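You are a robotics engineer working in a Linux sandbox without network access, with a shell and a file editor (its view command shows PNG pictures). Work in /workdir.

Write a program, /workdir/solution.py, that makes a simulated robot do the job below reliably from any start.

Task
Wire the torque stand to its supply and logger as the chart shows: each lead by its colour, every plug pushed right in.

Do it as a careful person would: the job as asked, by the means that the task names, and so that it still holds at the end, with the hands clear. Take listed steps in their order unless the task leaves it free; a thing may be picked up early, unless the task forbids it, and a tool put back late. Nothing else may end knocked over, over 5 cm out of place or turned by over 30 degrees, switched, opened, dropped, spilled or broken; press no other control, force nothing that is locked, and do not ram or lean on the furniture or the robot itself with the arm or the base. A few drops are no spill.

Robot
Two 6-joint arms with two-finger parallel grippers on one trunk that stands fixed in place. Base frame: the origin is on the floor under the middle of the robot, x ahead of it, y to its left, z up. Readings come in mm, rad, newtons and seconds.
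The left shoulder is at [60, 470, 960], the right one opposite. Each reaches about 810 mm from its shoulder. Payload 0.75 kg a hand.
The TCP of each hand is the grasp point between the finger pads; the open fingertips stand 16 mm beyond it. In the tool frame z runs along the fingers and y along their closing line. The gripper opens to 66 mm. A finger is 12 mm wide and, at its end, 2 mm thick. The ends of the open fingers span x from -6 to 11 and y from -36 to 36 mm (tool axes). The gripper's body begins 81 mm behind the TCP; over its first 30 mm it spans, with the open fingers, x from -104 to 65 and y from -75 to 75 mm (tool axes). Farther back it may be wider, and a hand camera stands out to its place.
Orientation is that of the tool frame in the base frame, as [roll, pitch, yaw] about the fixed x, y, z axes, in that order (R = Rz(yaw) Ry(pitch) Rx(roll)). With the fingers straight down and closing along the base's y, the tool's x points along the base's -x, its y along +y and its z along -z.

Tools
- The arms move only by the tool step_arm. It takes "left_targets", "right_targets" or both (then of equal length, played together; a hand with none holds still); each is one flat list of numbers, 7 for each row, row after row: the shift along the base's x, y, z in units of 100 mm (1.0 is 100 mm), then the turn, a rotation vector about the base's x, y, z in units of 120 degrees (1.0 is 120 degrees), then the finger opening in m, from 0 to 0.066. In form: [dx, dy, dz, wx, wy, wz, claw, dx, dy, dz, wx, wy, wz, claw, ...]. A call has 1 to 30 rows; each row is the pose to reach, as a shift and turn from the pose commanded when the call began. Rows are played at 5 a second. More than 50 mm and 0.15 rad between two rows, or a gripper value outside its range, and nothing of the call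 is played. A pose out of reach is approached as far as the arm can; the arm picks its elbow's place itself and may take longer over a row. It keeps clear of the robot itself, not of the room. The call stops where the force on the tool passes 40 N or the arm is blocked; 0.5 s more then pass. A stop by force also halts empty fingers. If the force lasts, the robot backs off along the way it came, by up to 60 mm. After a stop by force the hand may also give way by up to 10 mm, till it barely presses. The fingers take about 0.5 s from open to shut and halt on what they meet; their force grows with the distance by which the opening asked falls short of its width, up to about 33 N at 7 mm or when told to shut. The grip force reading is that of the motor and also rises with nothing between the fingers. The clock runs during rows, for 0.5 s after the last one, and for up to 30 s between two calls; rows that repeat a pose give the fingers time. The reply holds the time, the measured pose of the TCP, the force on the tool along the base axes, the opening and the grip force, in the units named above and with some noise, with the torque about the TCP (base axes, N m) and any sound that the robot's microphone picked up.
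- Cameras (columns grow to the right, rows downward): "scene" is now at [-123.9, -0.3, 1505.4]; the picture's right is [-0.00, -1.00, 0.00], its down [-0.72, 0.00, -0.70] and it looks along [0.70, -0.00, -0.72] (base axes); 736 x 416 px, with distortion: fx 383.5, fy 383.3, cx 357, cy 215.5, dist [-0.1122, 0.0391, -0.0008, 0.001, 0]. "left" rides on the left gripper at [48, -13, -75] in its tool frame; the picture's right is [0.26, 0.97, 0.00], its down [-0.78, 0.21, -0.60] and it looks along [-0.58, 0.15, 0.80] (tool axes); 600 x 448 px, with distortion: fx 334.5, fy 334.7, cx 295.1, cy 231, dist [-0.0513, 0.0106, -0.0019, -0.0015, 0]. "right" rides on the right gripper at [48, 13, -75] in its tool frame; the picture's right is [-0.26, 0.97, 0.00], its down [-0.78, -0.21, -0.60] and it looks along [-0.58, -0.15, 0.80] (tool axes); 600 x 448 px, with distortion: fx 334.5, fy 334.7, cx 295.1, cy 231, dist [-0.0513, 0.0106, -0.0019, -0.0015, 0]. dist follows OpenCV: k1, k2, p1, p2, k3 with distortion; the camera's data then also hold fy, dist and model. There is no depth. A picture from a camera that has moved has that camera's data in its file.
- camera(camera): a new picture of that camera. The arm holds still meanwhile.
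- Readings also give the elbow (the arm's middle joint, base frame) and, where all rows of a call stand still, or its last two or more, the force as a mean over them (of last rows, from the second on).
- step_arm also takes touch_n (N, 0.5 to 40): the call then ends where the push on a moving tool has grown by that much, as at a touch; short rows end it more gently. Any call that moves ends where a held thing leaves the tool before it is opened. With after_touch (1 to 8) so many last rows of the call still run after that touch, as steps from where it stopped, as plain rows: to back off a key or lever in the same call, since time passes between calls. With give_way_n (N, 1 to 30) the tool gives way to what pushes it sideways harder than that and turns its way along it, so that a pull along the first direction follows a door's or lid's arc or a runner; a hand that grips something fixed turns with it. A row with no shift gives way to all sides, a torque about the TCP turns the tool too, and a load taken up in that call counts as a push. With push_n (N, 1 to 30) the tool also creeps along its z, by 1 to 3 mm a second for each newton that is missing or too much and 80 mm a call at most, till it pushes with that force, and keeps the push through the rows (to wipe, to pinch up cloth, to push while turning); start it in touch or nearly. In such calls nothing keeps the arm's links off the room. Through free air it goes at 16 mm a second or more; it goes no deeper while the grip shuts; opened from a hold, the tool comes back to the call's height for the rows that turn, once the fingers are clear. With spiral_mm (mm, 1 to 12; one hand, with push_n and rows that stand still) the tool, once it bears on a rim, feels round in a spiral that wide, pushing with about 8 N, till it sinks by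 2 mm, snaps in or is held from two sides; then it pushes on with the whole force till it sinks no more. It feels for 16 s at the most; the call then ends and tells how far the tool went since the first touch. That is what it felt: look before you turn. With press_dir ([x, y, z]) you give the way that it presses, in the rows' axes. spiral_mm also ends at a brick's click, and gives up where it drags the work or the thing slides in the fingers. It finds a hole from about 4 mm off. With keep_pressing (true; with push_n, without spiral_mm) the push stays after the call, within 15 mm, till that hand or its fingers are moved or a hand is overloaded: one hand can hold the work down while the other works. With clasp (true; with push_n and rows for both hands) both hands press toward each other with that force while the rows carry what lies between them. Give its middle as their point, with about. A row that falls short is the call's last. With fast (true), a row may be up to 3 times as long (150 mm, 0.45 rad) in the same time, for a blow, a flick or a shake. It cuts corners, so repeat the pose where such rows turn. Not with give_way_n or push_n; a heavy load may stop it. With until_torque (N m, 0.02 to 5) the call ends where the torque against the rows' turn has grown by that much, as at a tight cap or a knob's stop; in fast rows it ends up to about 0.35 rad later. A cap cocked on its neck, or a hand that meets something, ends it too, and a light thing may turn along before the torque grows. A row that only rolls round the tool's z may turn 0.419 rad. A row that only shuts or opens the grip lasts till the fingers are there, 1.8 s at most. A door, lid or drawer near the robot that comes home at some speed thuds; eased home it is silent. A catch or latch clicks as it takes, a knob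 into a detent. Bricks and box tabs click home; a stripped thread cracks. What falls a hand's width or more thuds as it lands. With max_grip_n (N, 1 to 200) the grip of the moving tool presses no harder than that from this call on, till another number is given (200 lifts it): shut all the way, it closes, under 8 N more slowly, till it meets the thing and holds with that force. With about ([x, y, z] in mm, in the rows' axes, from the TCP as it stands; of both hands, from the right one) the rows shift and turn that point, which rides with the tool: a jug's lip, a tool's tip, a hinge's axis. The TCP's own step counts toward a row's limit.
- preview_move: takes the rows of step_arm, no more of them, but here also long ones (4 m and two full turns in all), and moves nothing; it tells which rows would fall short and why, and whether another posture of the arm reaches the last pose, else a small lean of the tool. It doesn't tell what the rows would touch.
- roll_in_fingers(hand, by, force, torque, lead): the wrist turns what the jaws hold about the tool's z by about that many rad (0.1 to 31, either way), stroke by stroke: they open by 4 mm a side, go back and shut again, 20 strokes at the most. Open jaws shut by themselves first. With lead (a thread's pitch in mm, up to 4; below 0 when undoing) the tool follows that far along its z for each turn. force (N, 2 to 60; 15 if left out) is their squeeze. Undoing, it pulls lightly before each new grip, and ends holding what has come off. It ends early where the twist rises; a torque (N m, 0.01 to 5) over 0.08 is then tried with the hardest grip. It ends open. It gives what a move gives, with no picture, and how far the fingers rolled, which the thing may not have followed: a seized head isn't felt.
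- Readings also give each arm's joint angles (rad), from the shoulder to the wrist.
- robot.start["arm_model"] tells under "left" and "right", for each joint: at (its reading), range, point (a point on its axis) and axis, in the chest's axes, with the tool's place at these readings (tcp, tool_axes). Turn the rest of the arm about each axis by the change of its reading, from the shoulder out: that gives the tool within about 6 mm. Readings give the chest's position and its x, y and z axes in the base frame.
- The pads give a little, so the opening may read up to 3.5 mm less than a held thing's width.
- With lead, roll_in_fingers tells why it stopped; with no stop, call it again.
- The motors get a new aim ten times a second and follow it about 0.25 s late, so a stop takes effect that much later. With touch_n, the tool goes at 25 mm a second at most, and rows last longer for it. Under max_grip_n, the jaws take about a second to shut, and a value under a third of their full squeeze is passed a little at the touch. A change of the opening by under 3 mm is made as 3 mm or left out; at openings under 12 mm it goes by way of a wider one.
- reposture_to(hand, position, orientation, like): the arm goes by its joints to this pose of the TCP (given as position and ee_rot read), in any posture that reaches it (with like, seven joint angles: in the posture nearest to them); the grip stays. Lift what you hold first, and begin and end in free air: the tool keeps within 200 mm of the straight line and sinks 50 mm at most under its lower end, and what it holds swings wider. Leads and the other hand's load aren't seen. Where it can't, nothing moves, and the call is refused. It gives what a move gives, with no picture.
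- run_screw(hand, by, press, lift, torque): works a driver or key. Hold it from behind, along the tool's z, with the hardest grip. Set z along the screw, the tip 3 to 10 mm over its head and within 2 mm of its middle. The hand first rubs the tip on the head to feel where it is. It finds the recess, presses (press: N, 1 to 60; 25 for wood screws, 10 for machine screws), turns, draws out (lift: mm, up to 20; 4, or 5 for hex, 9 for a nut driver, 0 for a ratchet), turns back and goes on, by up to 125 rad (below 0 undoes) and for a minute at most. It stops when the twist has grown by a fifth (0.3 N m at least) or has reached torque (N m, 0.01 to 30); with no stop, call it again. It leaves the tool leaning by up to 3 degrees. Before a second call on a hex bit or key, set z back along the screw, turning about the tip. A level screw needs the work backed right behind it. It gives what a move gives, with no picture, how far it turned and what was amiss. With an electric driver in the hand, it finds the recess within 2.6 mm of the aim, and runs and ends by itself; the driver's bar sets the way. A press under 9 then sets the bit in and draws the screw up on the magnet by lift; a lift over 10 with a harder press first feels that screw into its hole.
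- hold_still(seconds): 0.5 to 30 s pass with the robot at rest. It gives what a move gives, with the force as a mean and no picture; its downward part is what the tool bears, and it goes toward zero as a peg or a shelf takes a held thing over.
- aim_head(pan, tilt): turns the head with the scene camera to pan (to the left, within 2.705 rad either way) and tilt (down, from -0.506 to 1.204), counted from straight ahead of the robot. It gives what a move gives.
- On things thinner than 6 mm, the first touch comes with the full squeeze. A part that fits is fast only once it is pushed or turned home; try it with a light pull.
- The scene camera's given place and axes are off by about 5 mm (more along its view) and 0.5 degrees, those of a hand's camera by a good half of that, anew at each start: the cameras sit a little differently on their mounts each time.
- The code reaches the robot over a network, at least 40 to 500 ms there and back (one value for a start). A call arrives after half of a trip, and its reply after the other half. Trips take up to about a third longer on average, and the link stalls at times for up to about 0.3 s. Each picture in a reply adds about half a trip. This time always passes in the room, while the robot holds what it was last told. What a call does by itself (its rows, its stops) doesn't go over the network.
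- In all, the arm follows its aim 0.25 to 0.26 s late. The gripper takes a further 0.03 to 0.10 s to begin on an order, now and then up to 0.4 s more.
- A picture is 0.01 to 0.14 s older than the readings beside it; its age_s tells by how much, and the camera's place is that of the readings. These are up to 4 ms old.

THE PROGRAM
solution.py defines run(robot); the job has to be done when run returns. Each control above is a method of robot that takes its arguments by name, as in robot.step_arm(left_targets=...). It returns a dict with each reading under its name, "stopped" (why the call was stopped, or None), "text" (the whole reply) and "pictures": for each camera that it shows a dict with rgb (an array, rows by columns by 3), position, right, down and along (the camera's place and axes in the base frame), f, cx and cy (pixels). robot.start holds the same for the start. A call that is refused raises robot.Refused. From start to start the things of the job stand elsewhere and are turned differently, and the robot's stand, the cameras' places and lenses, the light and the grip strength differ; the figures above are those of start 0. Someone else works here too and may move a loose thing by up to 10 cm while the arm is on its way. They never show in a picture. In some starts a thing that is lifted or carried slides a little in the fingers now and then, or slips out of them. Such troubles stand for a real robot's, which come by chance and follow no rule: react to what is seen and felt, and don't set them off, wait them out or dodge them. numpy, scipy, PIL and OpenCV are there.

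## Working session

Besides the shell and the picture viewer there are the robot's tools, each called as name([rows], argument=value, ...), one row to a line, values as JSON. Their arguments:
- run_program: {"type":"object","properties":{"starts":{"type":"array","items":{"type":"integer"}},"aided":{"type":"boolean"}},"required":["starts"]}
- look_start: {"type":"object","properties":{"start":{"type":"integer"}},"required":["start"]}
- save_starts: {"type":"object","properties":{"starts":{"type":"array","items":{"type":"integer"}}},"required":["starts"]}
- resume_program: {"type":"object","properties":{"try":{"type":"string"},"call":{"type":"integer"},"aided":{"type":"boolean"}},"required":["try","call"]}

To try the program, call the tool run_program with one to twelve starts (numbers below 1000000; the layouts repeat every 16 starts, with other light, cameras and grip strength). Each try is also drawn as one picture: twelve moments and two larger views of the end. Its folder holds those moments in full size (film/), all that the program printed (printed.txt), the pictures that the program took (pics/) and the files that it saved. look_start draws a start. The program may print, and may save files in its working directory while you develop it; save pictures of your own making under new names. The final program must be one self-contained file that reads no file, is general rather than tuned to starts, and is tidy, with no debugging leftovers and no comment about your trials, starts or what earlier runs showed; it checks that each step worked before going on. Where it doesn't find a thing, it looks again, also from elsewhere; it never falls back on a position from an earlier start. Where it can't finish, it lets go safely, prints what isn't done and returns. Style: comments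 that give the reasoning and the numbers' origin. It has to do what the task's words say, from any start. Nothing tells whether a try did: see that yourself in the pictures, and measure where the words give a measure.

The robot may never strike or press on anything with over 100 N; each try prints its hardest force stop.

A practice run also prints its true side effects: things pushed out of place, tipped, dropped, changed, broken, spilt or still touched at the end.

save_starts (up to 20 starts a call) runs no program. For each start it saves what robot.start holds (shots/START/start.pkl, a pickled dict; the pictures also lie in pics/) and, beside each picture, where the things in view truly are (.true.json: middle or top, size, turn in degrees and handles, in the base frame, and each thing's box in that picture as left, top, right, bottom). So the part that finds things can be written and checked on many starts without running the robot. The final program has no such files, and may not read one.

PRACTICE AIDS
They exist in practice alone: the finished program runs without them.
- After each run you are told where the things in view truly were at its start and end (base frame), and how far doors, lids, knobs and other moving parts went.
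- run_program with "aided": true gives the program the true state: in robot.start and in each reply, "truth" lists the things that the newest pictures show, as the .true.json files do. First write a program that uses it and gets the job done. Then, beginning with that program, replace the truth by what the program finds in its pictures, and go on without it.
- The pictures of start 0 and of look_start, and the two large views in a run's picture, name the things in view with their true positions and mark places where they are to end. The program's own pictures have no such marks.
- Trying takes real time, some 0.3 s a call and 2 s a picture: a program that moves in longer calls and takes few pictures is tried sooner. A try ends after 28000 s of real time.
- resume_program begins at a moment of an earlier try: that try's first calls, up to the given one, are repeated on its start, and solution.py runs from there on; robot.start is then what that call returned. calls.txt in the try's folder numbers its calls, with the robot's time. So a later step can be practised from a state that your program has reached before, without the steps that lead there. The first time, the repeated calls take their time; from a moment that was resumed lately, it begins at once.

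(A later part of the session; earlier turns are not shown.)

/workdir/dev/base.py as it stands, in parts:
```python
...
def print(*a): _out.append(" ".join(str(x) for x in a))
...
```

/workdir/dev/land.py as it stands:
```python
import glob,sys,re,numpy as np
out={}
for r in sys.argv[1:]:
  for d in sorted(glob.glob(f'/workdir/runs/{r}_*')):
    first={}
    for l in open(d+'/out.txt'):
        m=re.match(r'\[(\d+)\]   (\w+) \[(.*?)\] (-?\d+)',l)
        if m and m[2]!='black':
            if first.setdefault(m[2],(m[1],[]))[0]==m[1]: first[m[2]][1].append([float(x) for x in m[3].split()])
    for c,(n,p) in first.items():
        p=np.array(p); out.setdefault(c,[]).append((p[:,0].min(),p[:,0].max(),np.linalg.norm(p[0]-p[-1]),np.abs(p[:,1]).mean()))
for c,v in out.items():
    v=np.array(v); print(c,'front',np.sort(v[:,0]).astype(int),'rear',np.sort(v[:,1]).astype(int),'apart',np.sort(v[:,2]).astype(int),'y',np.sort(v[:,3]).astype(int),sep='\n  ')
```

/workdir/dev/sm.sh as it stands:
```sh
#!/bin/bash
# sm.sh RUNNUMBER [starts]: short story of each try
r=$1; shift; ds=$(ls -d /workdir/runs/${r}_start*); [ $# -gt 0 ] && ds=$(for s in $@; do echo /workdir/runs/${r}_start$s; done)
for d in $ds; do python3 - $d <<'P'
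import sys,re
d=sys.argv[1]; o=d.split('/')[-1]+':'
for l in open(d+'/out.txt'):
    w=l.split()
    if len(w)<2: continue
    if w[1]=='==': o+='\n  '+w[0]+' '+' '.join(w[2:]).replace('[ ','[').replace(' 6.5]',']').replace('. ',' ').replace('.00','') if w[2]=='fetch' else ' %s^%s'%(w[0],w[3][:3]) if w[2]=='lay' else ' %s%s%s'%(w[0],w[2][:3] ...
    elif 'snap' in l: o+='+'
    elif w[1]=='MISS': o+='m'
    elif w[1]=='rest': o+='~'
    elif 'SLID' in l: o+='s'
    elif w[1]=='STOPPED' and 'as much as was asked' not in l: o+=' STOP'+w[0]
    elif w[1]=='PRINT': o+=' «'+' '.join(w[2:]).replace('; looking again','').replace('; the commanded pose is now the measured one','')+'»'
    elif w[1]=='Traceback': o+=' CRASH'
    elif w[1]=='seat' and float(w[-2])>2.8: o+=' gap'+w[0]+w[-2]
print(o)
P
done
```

run_program(starts=[184,185,186,187,188,189,190,191,192,193,194,195])

```text
start 184: the program ran to its end; ended at 1255 s after 718 calls; force stops 0; side effects: none; picture: runs/050_start184/film.png
truly, at the start (base frame, mm): red lead middle [340.0, 351.0, 743.0]; red plug middle [337.0, 218.0, 746.0], turned 7.0 degrees; red plug middle [375.0, 223.0, 746.0], turned 7.0 degrees; blue lead middle [450.0, 316.0, 743.0]; blue plug middle [430.0, 180.0, 746.0], turned 0.0 degrees; blue plug middle [468.0, 180.0, 746.0], turned 0.0 degrees; black lead middle [411.0, -132.0, 742.0]; black plug middle [440.0, 0.0, 746.0], turned 22.0 degrees; black plug middle [476.0, 15.0, 746.0], turned 22.0 degrees; yellow lead middle [419.0, -251.0, 743.0]; yellow plug middle [440.0, -122.0, 747.0], turned -30.0 degrees; yellow plug middle [473.0, -140.0, 746.0], turned -30.0 degrees; white lead middle [363.0, -407.0, 743.0]; white plug middle [344.0, -274.0, 746.0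], turned 0.0 degrees; white plug middle [382.0, -274.0, 746.0], turned 0.0 degrees
truly, at the end (base frame, mm): red lead middle [394.0, 198.0, 763.0]; red plug middle [509.0, 81.0, 782.0], turned 89.0 degrees; red plug middle [509.0, 320.0, 783.0], turned 90.0 degrees; blue lead middle [388.0, 143.0, 758.0]; blue plug middle [509.0, 27.0, 781.0], turned 89.0 degrees; blue plug middle [509.0, 260.0, 782.0], turned 91.0 degrees; black lead middle [393.0, 9.0, 755.0]; black plug middle [512.0, 200.0, 782.0], turned -90.0 degrees; black plug middle [512.0, -200.0, 782.0], turned -90.0 degrees; yellow lead middle [394.0, -180.0, 759.0]; yellow plug middle [512.0, -81.0, 782.0], turned -90.0 degrees; yellow plug middle [512.0, -260.0, 782.0], turned -90.0 degrees; white lead middle [405.0, -173.0, 764.0]; white plug middle [512.0, -27.0, 782.0], turned -90.0 degrees; white plug middle [512.0, -320.0, 782.0], turned -90.0 degrees
all five leads are wired

start 185: the program ran to its end; ended at 1257 s after 650 calls; force stops 0; side effects: none; picture: runs/050_start185/film.png
truly, at the start (base frame, mm): red lead middle [345.0, 442.0, 743.0]; red plug middle [301.0, 318.0, 746.0], turned -11.0 degrees; red plug middle [338.0, 310.0, 746.0], turned -11.0 degrees; blue lead middle [442.0, 356.0, 743.0]; blue plug middle [416.0, 222.0, 746.0], turned -3.0 degrees; blue plug middle [453.0, 219.0, 746.0], turned -3.0 degrees; black lead middle [331.0, -16.0, 742.0]; black plug middle [350.0, 149.0, 746.0], turned -10.0 degrees; black plug middle [388.0, 143.0, 746.0], turned -10.0 degrees; yellow lead middle [442.0, -222.0, 743.0]; yellow plug middle [394.0, -104.0, 746.0], turned 18.0 degrees; yellow plug middle [430.0, -92.0, 746.0], turned 18.0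 degrees; white lead middle [339.0, -293.0, 743.0]; white plug middle [298.0, -165.0, 746.0], turned 10.0 degrees; white plug middle [335.0, -158.0, 746.0], turned 10.0 degrees
truly, at the end (base frame, mm): red lead middle [344.0, 300.0, 761.0]; red plug middle [459.0, 181.0, 782.0], turned 89.0 degrees; red plug middle [459.0, 420.0, 782.0], turned 90.0 degrees; blue lead middle [338.0, 244.0, 759.0]; blue plug middle [459.0, 127.0, 781.0], turned 89.0 degrees; blue plug middle [459.0, 360.0, 782.0], turned 91.0 degrees; black lead middle [337.0, 102.0, 757.0]; black plug middle [462.0, 300.0, 782.0], turned -89.0 degrees; black plug middle [462.0, -100.0, 782.0], turned -90.0 degrees; yellow lead middle [345.0, -65.0, 759.0]; yellow plug middle [462.0, 19.0, 782.0], turned -90.0 degrees; yellow plug middle [462.0, -160.0, 782.0], turned -90.0 degrees; white lead middle [355.0, -73.0, 764.0]; white plug middle [462.0, 73.0, 782.0], turned -89.0 degrees; white plug middle [462.0, -220.0, 782.0], turned -90.0 degrees
all five leads are wired

start 186: the program ran to its end; ended at 1398 s after 731 calls; force stops 1, the hardest at 40 N; side effects: none; picture: runs/050_start186/film.png
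truly, at the start (base frame, mm): red lead middle [371.0, 368.0, 743.0]; red plug middle [313.0, 248.0, 746.0], turned -17.0 degrees; red plug middle [350.0, 237.0, 746.0], turned -17.0 degrees; blue lead middle [432.0, 192.0, 743.0]; blue plug middle [407.0, 57.0, 746.0], turned -2.0 degrees; blue plug middle [445.0, 55.0, 746.0], turned -2.0 degrees; black lead middle [247.0, -91.0, 717.0]; black plug middle [327.0, 47.0, 747.0], turned -35.0 degrees; black plug middle [356.0, 24.0, 746.0], turned -40.0 degrees; yellow lead middle [340.0, -174.0, 743.0]; yellow plug middle [381.0, -51.0, 746.0], turned -27.0 degrees; yellow plug middle [415.0, -68.0, 746.0], turned -27.0 degrees; white lead middle [337.0, -412.0, 743.0]; white plug middle [315.0, -280.0, 746.0], turned 1.0 degrees; white plug middle [353.0, -279.0, 746.0], turned 1.0 degrees
truly, at the end (base frame, mm): red lead middle [343.0, 201.0, 761.0]; red plug middle [459.0, 81.0, 781.0], turned 89.0 degrees; red plug middle [459.0, 320.0, 782.0], turned 90.0 degrees; blue lead middle [338.0, 143.0, 758.0]; blue plug middle [459.0, 27.0, 782.0], turned 89.0 degrees; blue plug middle [459.0, 260.0, 782.0], turned 91.0 degrees; black lead middle [338.0, 0.0, 756.0]; black plug middle [462.0, 200.0, 782.0], turned -90.0 degrees; black plug middle [462.0, -200.0, 782.0], turned -90.0 degrees; yellow lead middle [354.0, -191.0, 758.0]; yellow plug middle [462.0, -81.0, 782.0], turned -90.0 degrees; yellow plug middle [462.0, -260.0, 782.0], turned -90.0 degrees; white lead middle [355.0, -178.0, 761.0]; white plug middle [462.0, -27.0, 782.0], turned -89.0 degrees; white plug middle [462.0, -320.0, 782.0], turned -89.0 degrees
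all five leads are wired

start 187: the program ran to its end; ended at 1289 s after 635 calls; force stops 0; side effects: none; picture: runs/050_start187/film.png
truly, at the start (base frame, mm): red lead middle [299.0, 395.0, 743.0]; red plug middle [263.0, 268.0, 746.0], turned -7.0 degrees; red plug middle [301.0, 263.0, 746.0], turned -7.0 degrees; blue lead middle [395.0, 203.0, 743.0]; blue plug middle [347.0, 85.0, 746.0], turned -33.0 degrees; blue plug middle [379.0, 65.0, 746.0], turned -33.0 degrees; black lead middle [318.0, -9.0, 742.0]; black plug middle [283.0, 154.0, 746.0], turned 6.0 degrees; black plug middle [321.0, 158.0, 746.0], turned 6.0 degrees; yellow lead middle [367.0, -311.0, 743.0]; yellow plug middle [330.0, -187.0, 746.0], turned 8.0 degrees; yellow plug middle [368.0, -181.0, 746.0], turned 8.0 degrees; white lead middle [302.0, -402.0, 743.0]; white plug middle [268.0, -272.0, 746.0], turned 6.0 degrees; white plug middle [306.0, -268.0, 746.0], turned 6.0 degrees
truly, at the end (base frame, mm): red lead middle [293.0, 198.0, 761.0]; red plug middle [410.0, 81.0, 782.0], turned 90.0 degrees; red plug middle [409.0, 320.0, 782.0], turned 90.0 degrees; blue lead middle [289.0, 133.0, 758.0]; blue plug middle [409.0, 27.0, 782.0], turned 89.0 degrees; blue plug middle [409.0, 260.0, 782.0], turned 90.0 degrees; black lead middle [288.0, 0.0, 756.0]; black plug middle [412.0, 200.0, 782.0], turned -90.0 degrees; black plug middle [412.0, -200.0, 782.0], turned -90.0 degrees; yellow lead middle [293.0, -171.0, 759.0]; yellow plug middle [412.0, -81.0, 782.0], turned -90.0 degrees; yellow plug middle [412.0, -260.0, 782.0], turned -90.0 degrees; white lead middle [305.0, -173.0, 765.0]; white plug middle [412.0, -27.0, 782.0], turned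 -90.0 degrees; white plug middle [412.0, -320.0, 782.0], turned -90.0 degrees
all five leads are wired

start 188: the program ran to its end; ended at 1170 s after 654 calls; force stops 0; side effects: none; picture: runs/050_start188/film.png
truly, at the start (base frame, mm): red lead middle [270.0, 388.0, 741.0]; red plug middle [315.0, 263.0, 746.0], turned 28.0 degrees; red plug middle [348.0, 281.0, 746.0], turned 28.0 degrees; blue lead middle [441.0, 324.0, 743.0]; blue plug middle [400.0, 194.0, 746.0], turned -14.0 degrees; blue plug middle [437.0, 185.0, 746.0], turned -14.0 degrees; black lead middle [380.0, -153.0, 743.0]; black plug middle [402.0, 13.0, 746.0], turned -14.0 degrees; black plug middle [439.0, 3.0, 746.0], turned -13.0 degrees; yellow lead middle [425.0, -221.0, 743.0]; yellow plug middle [386.0, -97.0, 746.0], turned 9.0 degrees; yellow plug middle [431.0, -91.0, 746.0], turned 3.0 degrees; white lead middle [344.0, -347.0, 743.0]; white plug middle [327.0, -214.0, 746.0], turned -1.0 degrees; white plug middle [363.0, -215.0, 747.0], turned -1.0 degrees
truly, at the end (base frame, mm): red lead middle [344.0, 200.0, 760.0]; red plug middle [459.0, 81.0, 781.0], turned 90.0 degrees; red plug middle [459.0, 320.0, 781.0], turned 89.0 degrees; blue lead middle [339.0, 139.0, 758.0]; blue plug middle [459.0, 27.0, 782.0], turned 89.0 degrees; blue plug middle [459.0, 260.0, 782.0], turned 90.0 degrees; black lead middle [338.0, 0.0, 755.0]; black plug middle [462.0, 200.0, 782.0], turned -90.0 degrees; black plug middle [462.0, -200.0, 782.0], turned -90.0 degrees; yellow lead middle [342.0, -172.0, 761.0]; yellow plug middle [462.0, -81.0, 782.0], turned -90.0 degrees; yellow plug middle [462.0, -260.0, 782.0], turned -90.0 degrees;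 white lead middle [356.0, -174.0, 760.0]; white plug middle [462.0, -27.0, 782.0], turned -90.0 degrees; white plug middle [462.0, -320.0, 782.0], turned -90.0 degrees
all five leads are wired

start 189: the program ran to its end; ended at 1098 s after 627 calls; force stops 0; side effects: none; picture: runs/050_start189/film.png
truly, at the start (base frame, mm): red lead middle [340.0, 335.0, 743.0]; red plug middle [350.0, 203.0, 746.0], turned 12.0 degrees; red plug middle [387.0, 211.0, 746.0], turned 12.0 degrees; blue lead middle [473.0, 131.0, 743.0]; blue plug middle [428.0, 3.0, 746.0], turned -16.0 degrees; blue plug middle [465.0, -8.0, 746.0], turned -16.0 degrees; black lead middle [398.0, -49.0, 742.0]; black plug middle [350.0, 104.0, 746.0], turned 25.0 degrees; black plug middle [384.0, 120.0, 746.0], turned 25.0 degrees; yellow lead middle [426.0, -314.0, 743.0]; yellow plug middle [434.0, -183.0, 746.0], turned -14.0 degrees; yellow plug middle [471.0, -193.0, 746.0], turned -14.0 degrees; white lead middle [367.0, -461.0, 743.0]; white plug middle [347.0, -329.0, 746.0], turned 0.0 degrees; white plug middle [385.0, -328.0, 746.0], turned 0.0 degrees
truly, at the end (base frame, mm): red lead middle [412.0, 153.0, 765.0]; red plug middle [509.0, 270.0, 782.0], turned 89.0 degrees; red plug middle [509.0, 31.0, 782.0], turned 89.0 degrees; blue lead middle [389.0, 89.0, 757.0]; blue plug middle [509.0, -23.0, 782.0], turned 89.0 degrees; blue plug middle [509.0, 210.0, 781.0], turned 90.0 degrees; black lead middle [388.0, -46.0, 756.0]; black plug middle [512.0, 150.0, 782.0], turned -90.0 degrees; black plug middle [512.0, -250.0, 782.0], turned -90.0 degrees; yellow lead middle [393.0, -224.0, 759.0]; yellow plug middle [512.0, -131.0, 782.0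], turned -90.0 degrees; yellow plug middle [512.0, -310.0, 782.0], turned -90.0 degrees; white lead middle [405.0, -224.0, 764.0]; white plug middle [512.0, -77.0, 782.0], turned -90.0 degrees; white plug middle [512.0, -370.0, 782.0], turned -90.0 degrees
all five leads are wired

start 190: the program ran to its end; ended at 1075 s after 628 calls; force stops 0; side effects: none; picture: runs/050_start190/film.png
truly, at the start (base frame, mm): red lead middle [337.0, 382.0, 743.0]; red plug middle [293.0, 257.0, 746.0], turned -11.0 degrees; red plug middle [331.0, 250.0, 746.0], turned -11.0 degrees; blue lead middle [421.0, 277.0, 743.0]; blue plug middle [397.0, 141.0, 746.0], turned -2.0 degrees; blue plug middle [435.0, 140.0, 746.0], turned -2.0 degrees; black lead middle [291.0, 8.0, 742.0]; black plug middle [289.0, 175.0, 746.0], turned -6.0 degrees; black plug middle [327.0, 171.0, 746.0], turned -6.0 degrees; yellow lead middle [443.0, -284.0, 743.0]; yellow plug middle [393.0, -171.0, 746.0], turned 29.0 degrees; yellow plug middle [426.0, -153.0, 746.0], turned 29.0 degrees; white lead middle [336.0, -363.0, 743.0]; white plug middle [300.0, -234.0, 746.0], turned 8.0 degrees; white plug middle [337.0, -229.0, 746.0], turned 8.0 degrees
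truly, at the end (base frame, mm): red lead middle [349.0, 201.0, 766.0]; red plug middle [459.0, 81.0, 781.0], turned 10.0 degrees; red plug middle [460.0, 320.0, 782.0], turned 90.0 degrees; blue lead middle [338.0, 142.0, 759.0]; blue plug middle [459.0, 27.0, 782.0], turned 89.0 degrees; blue plug middle [459.0, 260.0, 782.0], turned 90.0 degrees; black lead middle [337.0, 1.0, 757.0]; black plug middle [462.0, 200.0, 782.0], turned -90.0 degrees; black plug middle [462.0, -200.0, 782.0], turned -90.0 degrees; yellow lead middle [344.0, -161.0, 760.0]; yellow plug middle [462.0, -81.0, 782.0], turned -90.0 degrees; yellow plug middle [462.0, -260.0, 782.0], turned -90.0 degrees; white lead middle [355.0, -173.0, 764.0]; white plug middle [462.0, -27.0, 782.0], turned -90.0 degrees; white plug middle [462.0, -320.0, 782.0], turned -90.0 degrees
all five leads are wired

start 191: the program ran to its end; ended at 1140 s after 603 calls; force stops 0; side effects: none; picture: runs/050_start191/film.png
truly, at the start (base frame, mm): red lead middle [401.0, 342.0, 743.0]; red plug middle [327.0, 233.0, 746.0], turned -26.0 degrees; red plug middle [361.0, 216.0, 746.0], turned -26.0 degrees; blue lead middle [433.0, 274.0, 744.0]; blue plug middle [394.0, 144.0, 746.0], turned -12.0 degrees; blue plug middle [432.0, 137.0, 746.0], turned -12.0 degrees; black lead middle [315.0, -91.0, 742.0]; black plug middle [340.0, 51.0, 746.0], turned 5.0 degrees; black plug middle [378.0, 54.0, 746.0], turned 5.0 degrees; yellow lead middle [395.0, -193.0, 743.0]; yellow plug middle [380.0, -64.0, 746.0], turned -2.0 degrees; yellow plug middle [418.0, -66.0, 746.0], turned -2.0 degrees; white lead middle [289.0, -349.0, 743.0]; white plug middle [295.0, -215.0, 746.0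], turned -11.0 degrees; white plug middle [332.0, -222.0, 746.0], turned -11.0 degrees
truly, at the end (base frame, mm): red lead middle [344.0, 200.0, 761.0]; red plug middle [459.0, 81.0, 781.0], turned 89.0 degrees; red plug middle [459.0, 320.0, 782.0], turned 90.0 degrees; blue lead middle [336.0, 141.0, 758.0]; blue plug middle [459.0, 27.0, 782.0], turned 89.0 degrees; blue plug middle [459.0, 260.0, 782.0], turned 91.0 degrees; black lead middle [351.0, 10.0, 756.0]; black plug middle [462.0, 200.0, 782.0], turned -90.0 degrees; black plug middle [462.0, -200.0, 782.0], turned -90.0 degrees; yellow lead middle [343.0, -171.0, 759.0]; yellow plug middle [462.0, -81.0, 782.0], turned -90.0 degrees; yellow plug middle [462.0, -260.0, 782.0], turned -90.0 degrees; white lead middle [354.0, -173.0, 764.0]; white plug middle [462.0, -27.0, 782.0], turned -89.0 degrees; white plug middle [462.0, -320.0, 782.0], turned -90.0 degrees
all five leads are wired

start 192: the program ran to its end; ended at 1117 s after 631 calls; force stops 0; side effects: none; picture: runs/050_start192/film.png
truly, at the start (base frame, mm): red lead middle [357.0, 430.0, 743.0]; red plug middle [374.0, 298.0, 746.0], turned 16.0 degrees; red plug middle [411.0, 309.0, 746.0], turned 16.0 degrees; blue lead middle [491.0, 354.0, 743.0]; blue plug middle [439.0, 232.0, 746.0], turned -26.0 degrees; blue plug middle [473.0, 216.0, 746.0], turned -26.0 degrees; black lead middle [395.0, -9.0, 742.0]; black plug middle [432.0, 109.0, 746.0], turned 32.0 degrees; black plug middle [465.0, 128.0, 746.0], turned 32.0 degrees; yellow lead middle [447.0, -124.0, 743.0]; yellow plug middle [421.0, 3.0, 746.0], turned 3.0 degrees; yellow plug middle [459.0, 5.0, 746.0], turned 3.0 degrees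; white lead middle [416.0, -304.0, 743.0]; white plug middle [365.0, -180.0, 746.0], turned 14.0 degrees; white plug middle [402.0, -171.0, 746.0], turned 14.0 degrees
truly, at the end (base frame, mm): red lead middle [394.0, 251.0, 760.0]; red plug middle [509.0, 131.0, 781.0], turned 89.0 degrees; red plug middle [509.0, 370.0, 782.0], turned 90.0 degrees; blue lead middle [406.0, 192.0, 763.0]; blue plug middle [509.0, 77.0, 782.0], turned -91.0 degrees; blue plug middle [509.0, 310.0, 782.0], turned -90.0 degrees; black lead middle [400.0, 64.0, 755.0]; black plug middle [512.0, 250.0, 782.0], turned -90.0 degrees; black plug middle [512.0, -150.0, 782.0], turned -90.0 degrees; yellow lead middle [393.0, -120.0, 759.0]; yellow plug middle [512.0, -31.0, 782.0], turned -90.0 degrees; yellow plug middle [512.0, -210.0, 782.0], turned -90.0 degrees; white lead middle [405.0, -123.0, 764.0]; white plug middle [512.0, 23.0, 782.0], turned -89.0 degrees; white plug middle [512.0, -270.0, 782.0], turned -90.0 degrees
all five leads are wired

start 193: the program ran to its end; ended at 1102 s after 605 calls; force stops 0; side effects: none; picture: runs/050_start193/film.png
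truly, at the start (base frame, mm): red lead middle [401.0, 355.0, 744.0]; red plug middle [323.0, 248.0, 747.0], turned -30.0 degrees; red plug middle [361.0, 228.0, 747.0], turned -30.0 degrees; blue lead middle [391.0, 300.0, 743.0]; blue plug middle [414.0, 163.0, 746.0], turned 18.0 degrees; blue plug middle [451.0, 178.0, 746.0], turned 13.0 degrees; black lead middle [365.0, -84.0, 742.0]; black plug middle [315.0, 67.0, 746.0], turned 27.0 degrees; black plug middle [349.0, 84.0, 746.0], turned 27.0 degrees; yellow lead middle [425.0, -278.0, 744.0]; yellow plug middle [408.0, -150.0, 746.0], turned 2.0 degrees; yellow plug middle [446.0, -150.0, 746.0], turned -1.0 degrees; white lead middle [400.0, -384.0, 744.0]; white plug middle [320.0, -278.0, 746.0], turned 32.0 degrees; white plug middle [353.0, -258.0, 746.0], turned 28.0 degrees
truly, at the end (base frame, mm): red lead middle [344.0, 200.0, 762.0]; red plug middle [460.0, 81.0, 782.0], turned 90.0 degrees; red plug middle [459.0, 320.0, 782.0], turned 90.0 degrees; blue lead middle [338.0, 144.0, 758.0]; blue plug middle [459.0, 27.0, 782.0], turned 89.0 degrees; blue plug middle [459.0, 260.0, 781.0], turned 90.0 degrees; black lead middle [338.0, 2.0, 759.0]; black plug middle [462.0, 200.0, 782.0], turned -111.0 degrees; black plug middle [462.0, -200.0, 782.0], turned -90.0 degrees; yellow lead middle [343.0, -171.0, 760.0]; yellow plug middle [462.0, -81.0, 782.0], turned -90.0 degrees; yellow plug middle [462.0, -260.0, 782.0], turned -90.0 degrees; white lead middle [355.0, -173.0, 765.0]; white plug middle [462.0, -27.0, 782.0], turned -90.0 degrees; white plug middle [462.0, -320.0, 782.0], turned -90.0 degrees
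all five leads are wired

start 194: the program ran to its end; ended at 1175 s after 675 calls; force stops 0; side effects: none; picture: runs/050_start194/film.png
truly, at the start (base frame, mm): red lead middle [326.0, 432.0, 742.0]; red plug middle [354.0, 302.0, 746.0], turned 21.0 degrees; red plug middle [390.0, 316.0, 746.0], turned 21.0 degrees; blue lead middle [502.0, 446.0, 743.0]; blue plug middle [456.0, 318.0, 746.0], turned -17.0 degrees; blue plug middle [493.0, 307.0, 746.0], turned -17.0 degrees; black lead middle [433.0, 69.0, 742.0]; black plug middle [441.0, 220.0, 746.0], turned 16.0 degrees; black plug middle [478.0, 230.0, 746.0], turned 16.0 degrees; yellow lead middle [481.0, -124.0, 743.0]; yellow plug middle [435.0, -4.0, 746.0], turned 15.0 degrees; yellow plug middle [471.0, 6.0, 746.0], turned 15.0 degrees; white lead middle [349.0, -260.0, 743.0]; white plug middle [365.0, -127.0, 746.0], turned -15.0 degrees; white plug middle [402.0, -137.0, 746.0], turned -15.0 degrees
truly, at the end (base frame, mm): red lead middle [394.0, 294.0, 765.0]; red plug middle [509.0, 420.0, 782.0], turned -91.0 degrees; red plug middle [509.0, 181.0, 782.0], turned -90.0 degrees; blue lead middle [389.0, 243.0, 758.0]; blue plug middle [509.0, 127.0, 782.0], turned 89.0 degrees; blue plug middle [509.0, 360.0, 782.0], turned 90.0 degrees; black lead middle [390.0, 106.0, 755.0]; black plug middle [512.0, 300.0, 782.0], turned -89.0 degrees; black plug middle [512.0, -100.0, 782.0], turned -90.0 degrees; yellow lead middle [393.0, -68.0, 759.0]; yellow plug middle [512.0, 19.0, 782.0], turned -90.0 degrees; yellow plug middle [512.0, -160.0, 782.0], turned -90.0 degrees; white lead middle [404.0, -73.0, 764.0]; white plug middle [512.0, 73.0, 782.0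], turned -90.0 degrees; white plug middle [512.0, -220.0, 782.0], turned -90.0 degrees
all five leads are wired

start 195: the program ran to its end; ended at 1270 s after 660 calls; force stops 0; side effects: none; picture: runs/050_start195/film.png
truly, at the start (base frame, mm): red lead middle [294.0, 325.0, 743.0]; red plug middle [299.0, 193.0, 746.0], turned 10.0 degrees; red plug middle [336.0, 199.0, 746.0], turned 10.0 degrees; blue lead middle [399.0, 145.0, 743.0]; blue plug middle [383.0, 8.0, 746.0], turned 1.0 degrees; blue plug middle [421.0, 9.0, 746.0], turned 1.0 degrees; black lead middle [368.0, -94.0, 742.0]; black plug middle [295.0, 57.0, 746.0], turned 19.0 degrees; black plug middle [330.0, 69.0, 746.0], turned 19.0 degrees; yellow lead middle [451.0, -307.0, 743.0]; yellow plug middle [407.0, -194.0, 747.0], turned 30.0 degrees; yellow plug middle [448.0, -176.0, 746.0], turned 28.0 degrees; white lead middle [252.0, -433.0, 730.0]; white plug middle [301.0, -309.0, 747.0], turned -33.0 degrees; white plug middle [333.0, -330.0, 746.0], turned -34.0 degrees
truly, at the end (base frame, mm): red lead middle [343.0, 149.0, 762.0]; red plug middle [459.0, 31.0, 781.0], turned 89.0 degrees; red plug middle [459.0, 270.0, 783.0], turned 89.0 degrees; blue lead middle [338.0, 92.0, 759.0]; blue plug middle [459.0, -23.0, 782.0], turned 89.0 degrees; blue plug middle [459.0, 210.0, 782.0], turned 90.0 degrees; black lead middle [337.0, -51.0, 757.0]; black plug middle [462.0, 150.0, 782.0], turned -106.0 degrees; black plug middle [462.0, -250.0, 782.0], turned -90.0 degrees; yellow lead middle [345.0, -210.0, 759.0]; yellow plug middle [462.0, -131.0, 782.0], turned -90.0 degrees; yellow plug middle [462.0, -310.0, 782.0], turned -90.0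 degrees; white lead middle [355.0, -222.0, 764.0]; white plug middle [462.0, -77.0, 782.0], turned -90.0 degrees; white plug middle [462.0, -370.0, 782.0], turned -90.0 degrees
all five leads are wired
```

```bash
cd /workdir; cp -r src bak/src16; dev/sm.sh 050; grep -h " edge " runs/050_*/out.txt | awk '{print $3}' | sort -n | uniq -c; python3 dev/land.py 050 | paste - - - - - - - - - | sed 's/\t */ /g'
```

```text
050_start184: [66]^red [84]^whi [102]^blu [120]^yel [138]blaR+ [181]blaL+ [226]bluLs~ [246]bluL+ [287]bluL+ [327]yelR+ [370]yelR+ [411]^red [430]redL «the fingers missed the red plug or caught a cord with it» [447]redLs+ [495]hauR+ [539]redLsm+ [593]^whi [611]whiR+ [653]whiR+ «all five leads are wired»
050_start185: [66]^red [84]^whi [102]^blu [121]^yel [139]blaL+ [179]blaL~ [199]blaR+ [240]bluL+ [281]bluL+ [323]yelR+ [366]yelR+ [406]^red [424]redLsmm+ [483]redL+ [526]^whi [544]whiR+ [588]whiR+ «all five leads are wired»
050_start186: [62]^red [80]^whi [98]^blu [116]^yel [134]blaL «no black plug where one was seen» [145]blaL+ [184]blaRsmmm STOP[238]mmmmmmm «the black plug doesn't go into LOGGER CH 1; laying it down again»~ [302]blaR+ [340]bluL+ [382]bluL+ [423]yelR+ [463]yelR+ [504]^red [522]redL+ [562]redL+ [604]^whi [622]whiR+ [665]whiR+ «all five leads are wired»
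050_start187: [69]^red [87]^whi [105]^blu [124]^yel [142]blaL+ [183]blaL~ [203]blaR+ [243]bluL+ [286]bluL+ [327]yelR+ [370]yelR+ [411]^red [429]redL+ [471]redL+ [511]^whi [529]whiR+ [573]whiR+ «all five leads are wired»
050_start188: [65]^red [81]^red [99]^whi [117]^blu [135]^yel [153]blaL «no black plug where one was seen» [159]blaR+ [199]blaL+ [243]bluL+ [287]bluL+ [328]yelR+ [370]yelR+ [412]^red «the fingers missed the red cord or caught more than it» [429]^red [447]redL+ [488]redL+ [530]^whi [548]whiR+ [590]whiR+ «all five leads are wired»
050_start189: [63]^red [81]^whi [99]^blu [117]^yel [135]blaL+ [176]blaL~ [196]blaR+ [236]bluL+ [277]bluL+ [318]yelR+ [360]yelR+ [401]^red [419]redL+ [462]redLs+ [504]^whi [523]whiR+ [564]whiR+ «all five leads are wired»
050_start190: [62]^red [80]^whi [98]^blu [116]^yel [135]blaL+ [175]blaL~ [195]blaR+ [236]bluL+ [279]bluL+ [320]yelR+ [363]yelR+ [405]^red [423]redL+ [465]redL+ [506]^whi [524]whiR+ [565]whiR+ «all five leads are wired»
050_start191: [62]^red [80]^whi [98]^blu [116]^yel [134]blaR+ [175]blaL+ [213]bluL+ [256]bluL+ [296]yelR+ [338]yelR+ [379]^red [397]redL+ [439]redL+ [481]^whi [499]whiR+ [540]whiR+ «all five leads are wired»
050_start192: [64]^red [82]^whi [100]^blu [118]^yel [137]blaL+ [178]blaL~ [198]blaR+ [241]bluL+ [283]bluL+ [325]yelR+ [367]yelR+ [407]^red [426]redL+ [468]redL+ [509]^whi [527]whiR+ [567]whiR+ «all five leads are wired»
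050_start193: [62]^red [80]^whi [98]^blu [116]^yel [134]blaR+ [178]blaL+ [218]bluL+ [257]bluL+ [299]yelR+ [339]yelR+ [381]^red [399]redL+ [442]redL+ [482]^whi [500]whiR+ [543]whiR+ «all five leads are wired»
050_start194: [65]^red [83]^whi [101]^blu [119]^yel [137]blaL+ [178]blaL~ [198]blaR+ [239]bluL+ [283]bluL+ [323]yelR+ [367]yelR+ [410]^red «the left hand can't get at the red cord» [416]^red [432]^red [450]redL+ [492]redL+ [534]^whi [552]whiR~ [572]whiL+ [613]whiR+ «all five leads are wired»
050_start195: [64]^red [82]^whi [98]^whi [116]^blu [135]^yel [154]blaR+ [196]blaL+ [238]bluL+ [279]bluL+ [320]yelR+ [363]yelR+ [403]^red STOP[410] «the left arm was stopped: stopped in row 13 (left hand): the held thing left the tool» [417]^red [435]redL+ [476]redL+ [519]^whi «the fingers missed the white cord or caught more than it» [536]^whi [554]whiR+ [595]whiR+ «all five leads are wired»
     72 0
blue front [-175 -169 -167 -163 -155 -153 -151 -145 -145 -143 -131 -113] rear [-127 -127 -117 -113 -107  -97  -97  -91  -91  -87  -81  -75] apart [26 29 40 41 48 54 56 56 63 63 64 66] y [342 344 344 345 345 345 346 346 347 347 351 367]
yellow front [-169 -167 -167 -167 -163 -163 -161 -159 -159 -151 -145 -129] rear [-119 -109 -107 -105 -105 -105 -103 -101  -99  -99  -99  -93] apart [37 47 48 48 56 58 58 60 62 62 64 66] y [362 364 364 364 365 366 366 366 366 366 367 377]
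red front [-173 -169 -169 -167 -163 -157 -149 -145 -143 -135 -135 -113] rear [-151 -135 -135 -133 -131 -109 -107  -93  -91  -75  -71  -69] apart [32 32 36 36 38 40 42 60 66 68 70 72] y [345 348 350 351 352 353 355 355 356 357 367 370]
white front [-179 -175 -173 -169 -169 -167 -165 -163 -163 -161 -159 -153] rear [-137 -121 -119 -119 -115 -113 -113 -111 -107 -105  -99  -95] apart [39 45 46 50 50 51 52 54 58 59 61 84] y [348 350 353 353 354 355 356 357 358 359 364 369]
```

View /workdir/runs/050_start190/film.png

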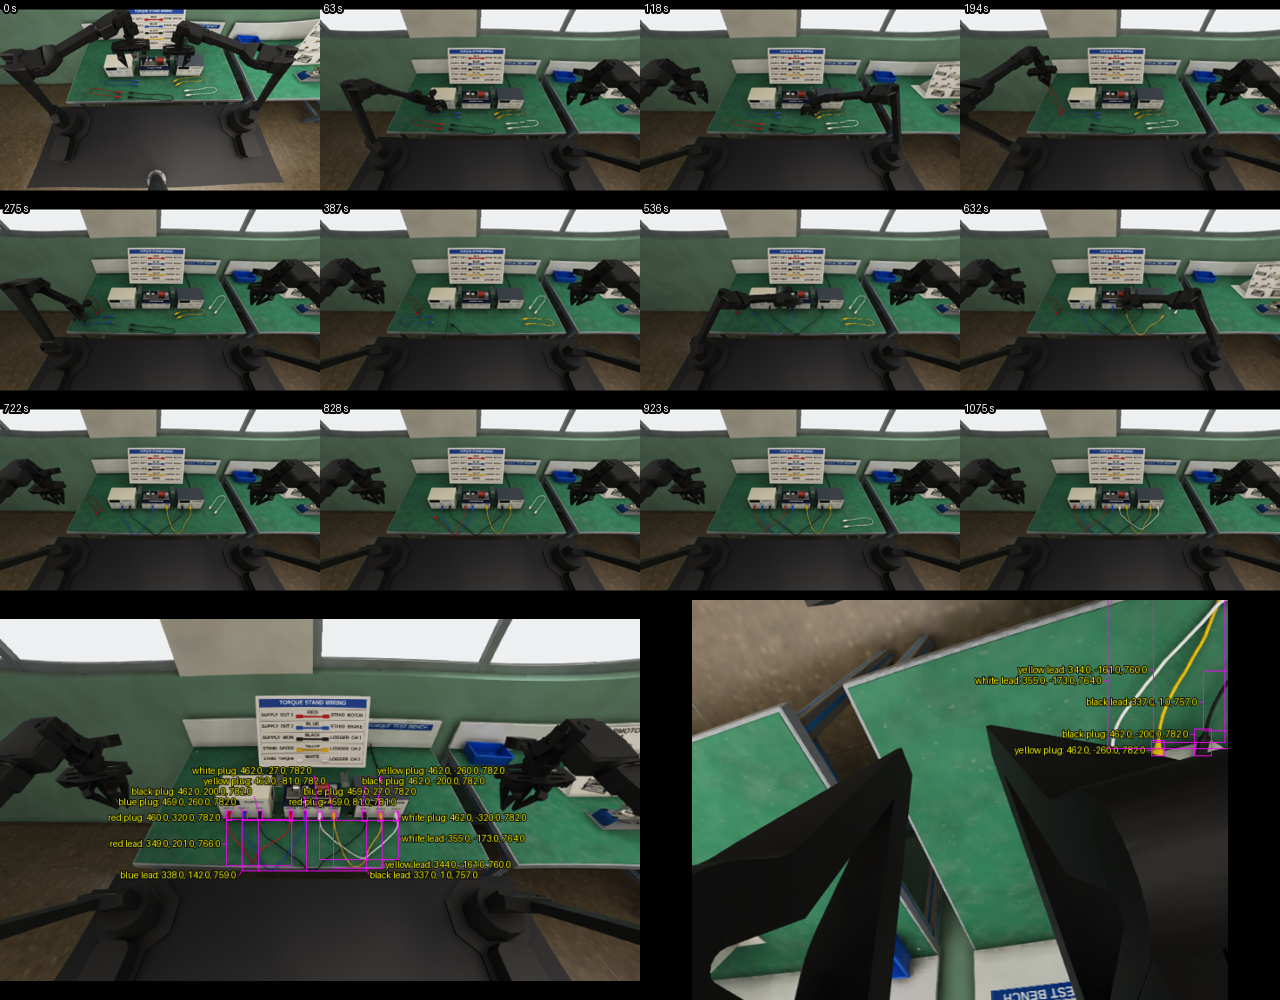

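```bash
cd /workdir; grep "seat STAND MOTOR" runs/050_start190/out.txt; sed -n '/^\[184\] ==/,/^\[302\] ==/p' runs/050_start186/out.txt | grep -v -E " step |landing|marks" | cut -c1-150; n=$(grep "seat STAND MOTOR" runs/050_start190/out.txt | tail -1 | tr -d '[]' | cut -d' ' -f1); python3 dev/v.py 050_start190 1.5 4 170,130,260,300 $n 050_start186 194 196 198
```

```text
[461] seat STAND MOTOR 1.04 0.98
[612] seat STAND MOTOR 1.06 1.00
[184] == black right LOGGER CH 1 [-125.    30.     6.5] 0.00
[186] hover [ 4.7  -6.65  0.  ] -1.14 (0.38, 0.0, 0.0, False)
[188] near [-0.07 -0.03 -0.09] 0.60 z 6.43 offset 0
[191] down [-0.07  0.25 -0.07] [-0.35  0.04  2.68]
[192] shut 11.80
[194] load [-0.06 -0.23 -0.1 ] [-0.78 -0.04 -1.75] 0.34  11.80
[196] slid? 0.25 0.47
[196] load [-2.05 -0.39  2.51] [ -4.31 -13.55  -0.24] 0.47 SLID 11.80
[198] load [-0.06 -0.19 -0.05] [0.41 0.02 0.06] 0.43  11.80
[203] press 7 [-0.81  5.93 -0.94] [-8.4   0.02 -0.65] 11.80
[203] RANGE -1.01
[210] press 7 [-0.29 -0.3  -0.48] [-9.83 -1.05  0.25] 11.80
[210] MISS [0. 0.] [-0.3  -0.48]
[217] press 7 [ 0.04 -0.08  1.46] [-12.32  -3.44   1.57] 11.80
[217] MISS [0. 1.] [-0.08  1.46]
[224] press 7 [-0.05  1.02 -0.87] [-11.17  -1.35   0.22] 11.80
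[224] MISS [0.75 0.  ] [ 1.02 -0.87]
[231] press 7 [ 2.4  -0.56 -3.12] [-8.39 -1.43 -1.45] 11.80
[232] press 7 [ 3.51 -0.36 -3.11] [-8.72 -2.36 -2.15] 11.80
[233] press 11 [ 4.48 -0.71 -3.02] [-14.32  -2.48  -0.42] 11.80
[234] press 14 [ 4.59 -0.76 -3.13] [-15.4   -0.56   0.3 ] 11.80
[235] press 17 [ 4.67 -0.91 -3.14] [-20.96  -2.61   0.73] 11.80
[236] press 20 [ 4.75 -0.94 -3.16] [-25.49  -2.62   0.36] 11.80
[237] press 23 [ 4.75 -1.04 -3.16] [-24.62  -0.14   0.44] 11.80
[238] STOPPED stopped in row 5 (right hand): the force on the tool passed its limit at 40 N (the readings are from after the stop); the commanded pose
[238] press 26 [ 1.31  0.02 -4.59] [0.1 0.  4.9] 11.80 [ 0.14  3.52 -1.08]
[238] MISS [-0.25 -2.25] [-0.36 -3.11]
[245] press 7 [ 0.34 -0.12 -1.07] [-12.71  -4.7    0.88] 11.80
[245] MISS [0.75 0.75] [-0.12 -1.07]
[248] load [-0.24 -0.15 -0.12] [ 0.45 -0.09 -0.49] 0.53  11.80
[250] load [ 0.09 -0.35  0.12] [ 0.3  -0.13 -0.09] 0.51  11.80
[255] press 7 [ 0.22  5.66 -0.62] [-9.13 -0.65 -0.07] 11.80
[255] RANGE 0.02
[262] press 7 [ 0.15  0.32 -0.91] [-9.59  0.39 -0.06] 11.80
[262] MISS [0. 0.] [ 0.32 -0.91]
[269] press 7 [0.33 0.29 0.78] [-10.06  -1.04   1.21] 11.80
[269] MISS [0.   0.75] [0.29 0.78]
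[276] press 7 [ 0.12 -0.76 -0.73] [-9.82 -0.47  0.25] 11.80
[276] MISS [-0.75  0.  ] [-0.76 -0.73]
[283] press 7 [ 0.41 -0.29  1.38] [-9.62 -0.82  0.13] 11.80
[283] MISS [-0.25  2.  ] [-0.29  1.38]
[290] press 7 [ 0.46 -0.23 -2.71] [-9.48 -1.96 -1.08] 11.80
[290] MISS [ 0.  -2.5] [-0.23 -2.71]
[292] PRINT the black plug doesn't go into LOGGER CH 1; laying it down again
[292] rest at [ -62.  -200.     6.5] -0.09 0.00
[302]   black [ -75. -196.] -48 LOGGER CH 1 0.52 right 0
[302] == black right LOGGER CH 1 [ -75.  -196.     6.5] -48.00
```

View /workdir/tmp/a.png

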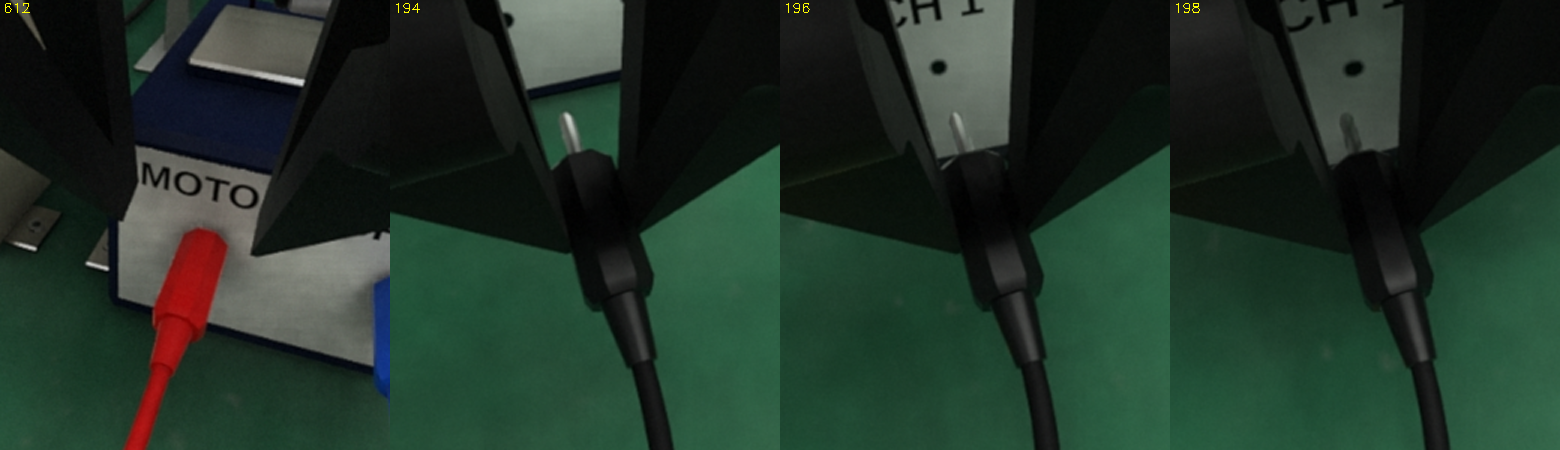

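```bash
cd /workdir; cat > dev/x.py <<'E'
import glob,re,numpy as np
sh=[]
for d in sorted(glob.glob('runs/03[4-9]_*')+glob.glob('runs/04*')+glob.glob('runs/05*')):
    try: L=open(d+'/out.txt').read().split('\n')
    except: continue
    c=None; prev=None
    for i,l in enumerate(L):
        w=l.split()
        if len(w)>2 and w[1]=='==': c=w[2]; prev=None
        if c=='black' and len(w)>1:
            if w[1]=='slid?':
                m=0
                for k in L[i+1:]:
                    if ' == ' in k: break
                    m+='MISS' in k
                print(d[5:],l,'prev',prev,L[i+1][5:75],'misses',m)
            elif w[1]=='load':
                prev=float(l.split(']')[-1].split()[0]); sh.append(prev)
print(len(sh),np.percentile(sh,[0,1,5,25,50]))
E
python3 dev/x.py
```

```text
044_start169 [201] slid? 0.44 0.69 prev 0.52  load [ 1.12 -0.09  2.98] [  1.43 -11.05   1.44] 0.69 SLID 12.00 misses 0
044_start171 [166] slid? 0.25 0.40 prev 0.33  load [2.92 1.54 2.18] [ 6.59 -5.18  1.51] 0.40 SLID 12.60 misses 10
044_start171 [212] slid? 0.25 0.38 prev 0.35  load [2.34 2.13 1.88] [ 3.23 -5.37  1.41] 0.38 SLID 12.60 misses 5
050_start186 [196] slid? 0.25 0.47 prev 0.34  load [-2.05 -0.39  2.51] [ -4.31 -13.55  -0.24] 0.47 SLID 11.80 misses 10
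391 [0.19  0.269 0.31  0.38  0.45 ]
```

```bash
cd /workdir; sed -n '/^\[1[45][0-9]\] == black/,/== blue/p' runs/044_start171/out.txt | grep -E "==|load|slid|MISS|shut|STOP|PRINT|snap" | cut -c1-110 | head -40; python3 dev/v.py 044_start171 1.5 4 170,130,260,300 162 164 166 212
```

```text
[147] == black right LOGGER CH 1 [-107.   156.     6.5] 90.00
[159] shut 12.60
[161] load [ 0.17  1.31 -0.02] [0.21 0.04 0.49] 0.30  12.60
[164] load [0.29 1.27 0.18] [-0.33  0.17  1.17] 0.33  12.60
[166] slid? 0.25 0.40
[166] load [2.92 1.54 2.18] [ 6.59 -5.18  1.51] 0.40 SLID 12.60
[179] MISS [0. 0.] [-0.13 -1.38]
[186] MISS [0.  0.5] [ 0.41 -0.59]
[193] MISS [0. 1.] [ 0.25 -0.55]
[200] MISS [0.   1.25] [-0.47 -0.65]
[207] MISS [0.   1.25] [-0.37  1.12]
[210] load [-0.24  1.63 -1.02] [0.05 0.11 0.64] 0.35  12.60
[212] slid? 0.25 0.38
[212] load [2.34 2.13 1.88] [ 3.23 -5.37  1.41] 0.38 SLID 12.60
[225] MISS [0. 0.] [ 1.2  -0.66]
[234] MISS [-0.25  0.25] [-0.42 -0.44]
[241] MISS [0.   1.25] [0.49 1.66]
[248] MISS [-0.25  0.75] [-1.24 -0.  ]
[256] MISS [ 0. -2.] [-0.95 -2.41]
[258] PRINT the black plug doesn't go into LOGGER CH 1; laying it down again
[268] == black right LOGGER CH 1 [ -79.  -198.     6.5] -12.00
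[276] shut 11.80
[278] load [0.35 0.74 0.26] [0.2  0.08 0.74] 0.37  11.80
[280] load [0.32 0.59 0.23] [0.2  0.02 0.04] 0.37  11.80
[282] load [-0.48  0.33 -0.69] [ 0.31  0.26 -0.06] 0.40  11.80
[299] TEXT heard: snap
[308] == black left SUPPLY MON [-149.   126.     6.5] 54.00
[316] shut 12.00
[318] load [-0.12 -0.36 -0.18] [-0.36 -0.08  0.26] 0.39  12.00
[320] load [ 0.02 -0.28 -0.02] [-0.14 -0.02  0.06] 0.43  12.00
[322] load [ 0.08 -0.15 -0.01] [-0.53  0.19  0.15] 0.48  12.00
[339] TEXT heard: snap
[348] == blue left STAND BRAKE [-167.   356.     6.5] -108.00
```

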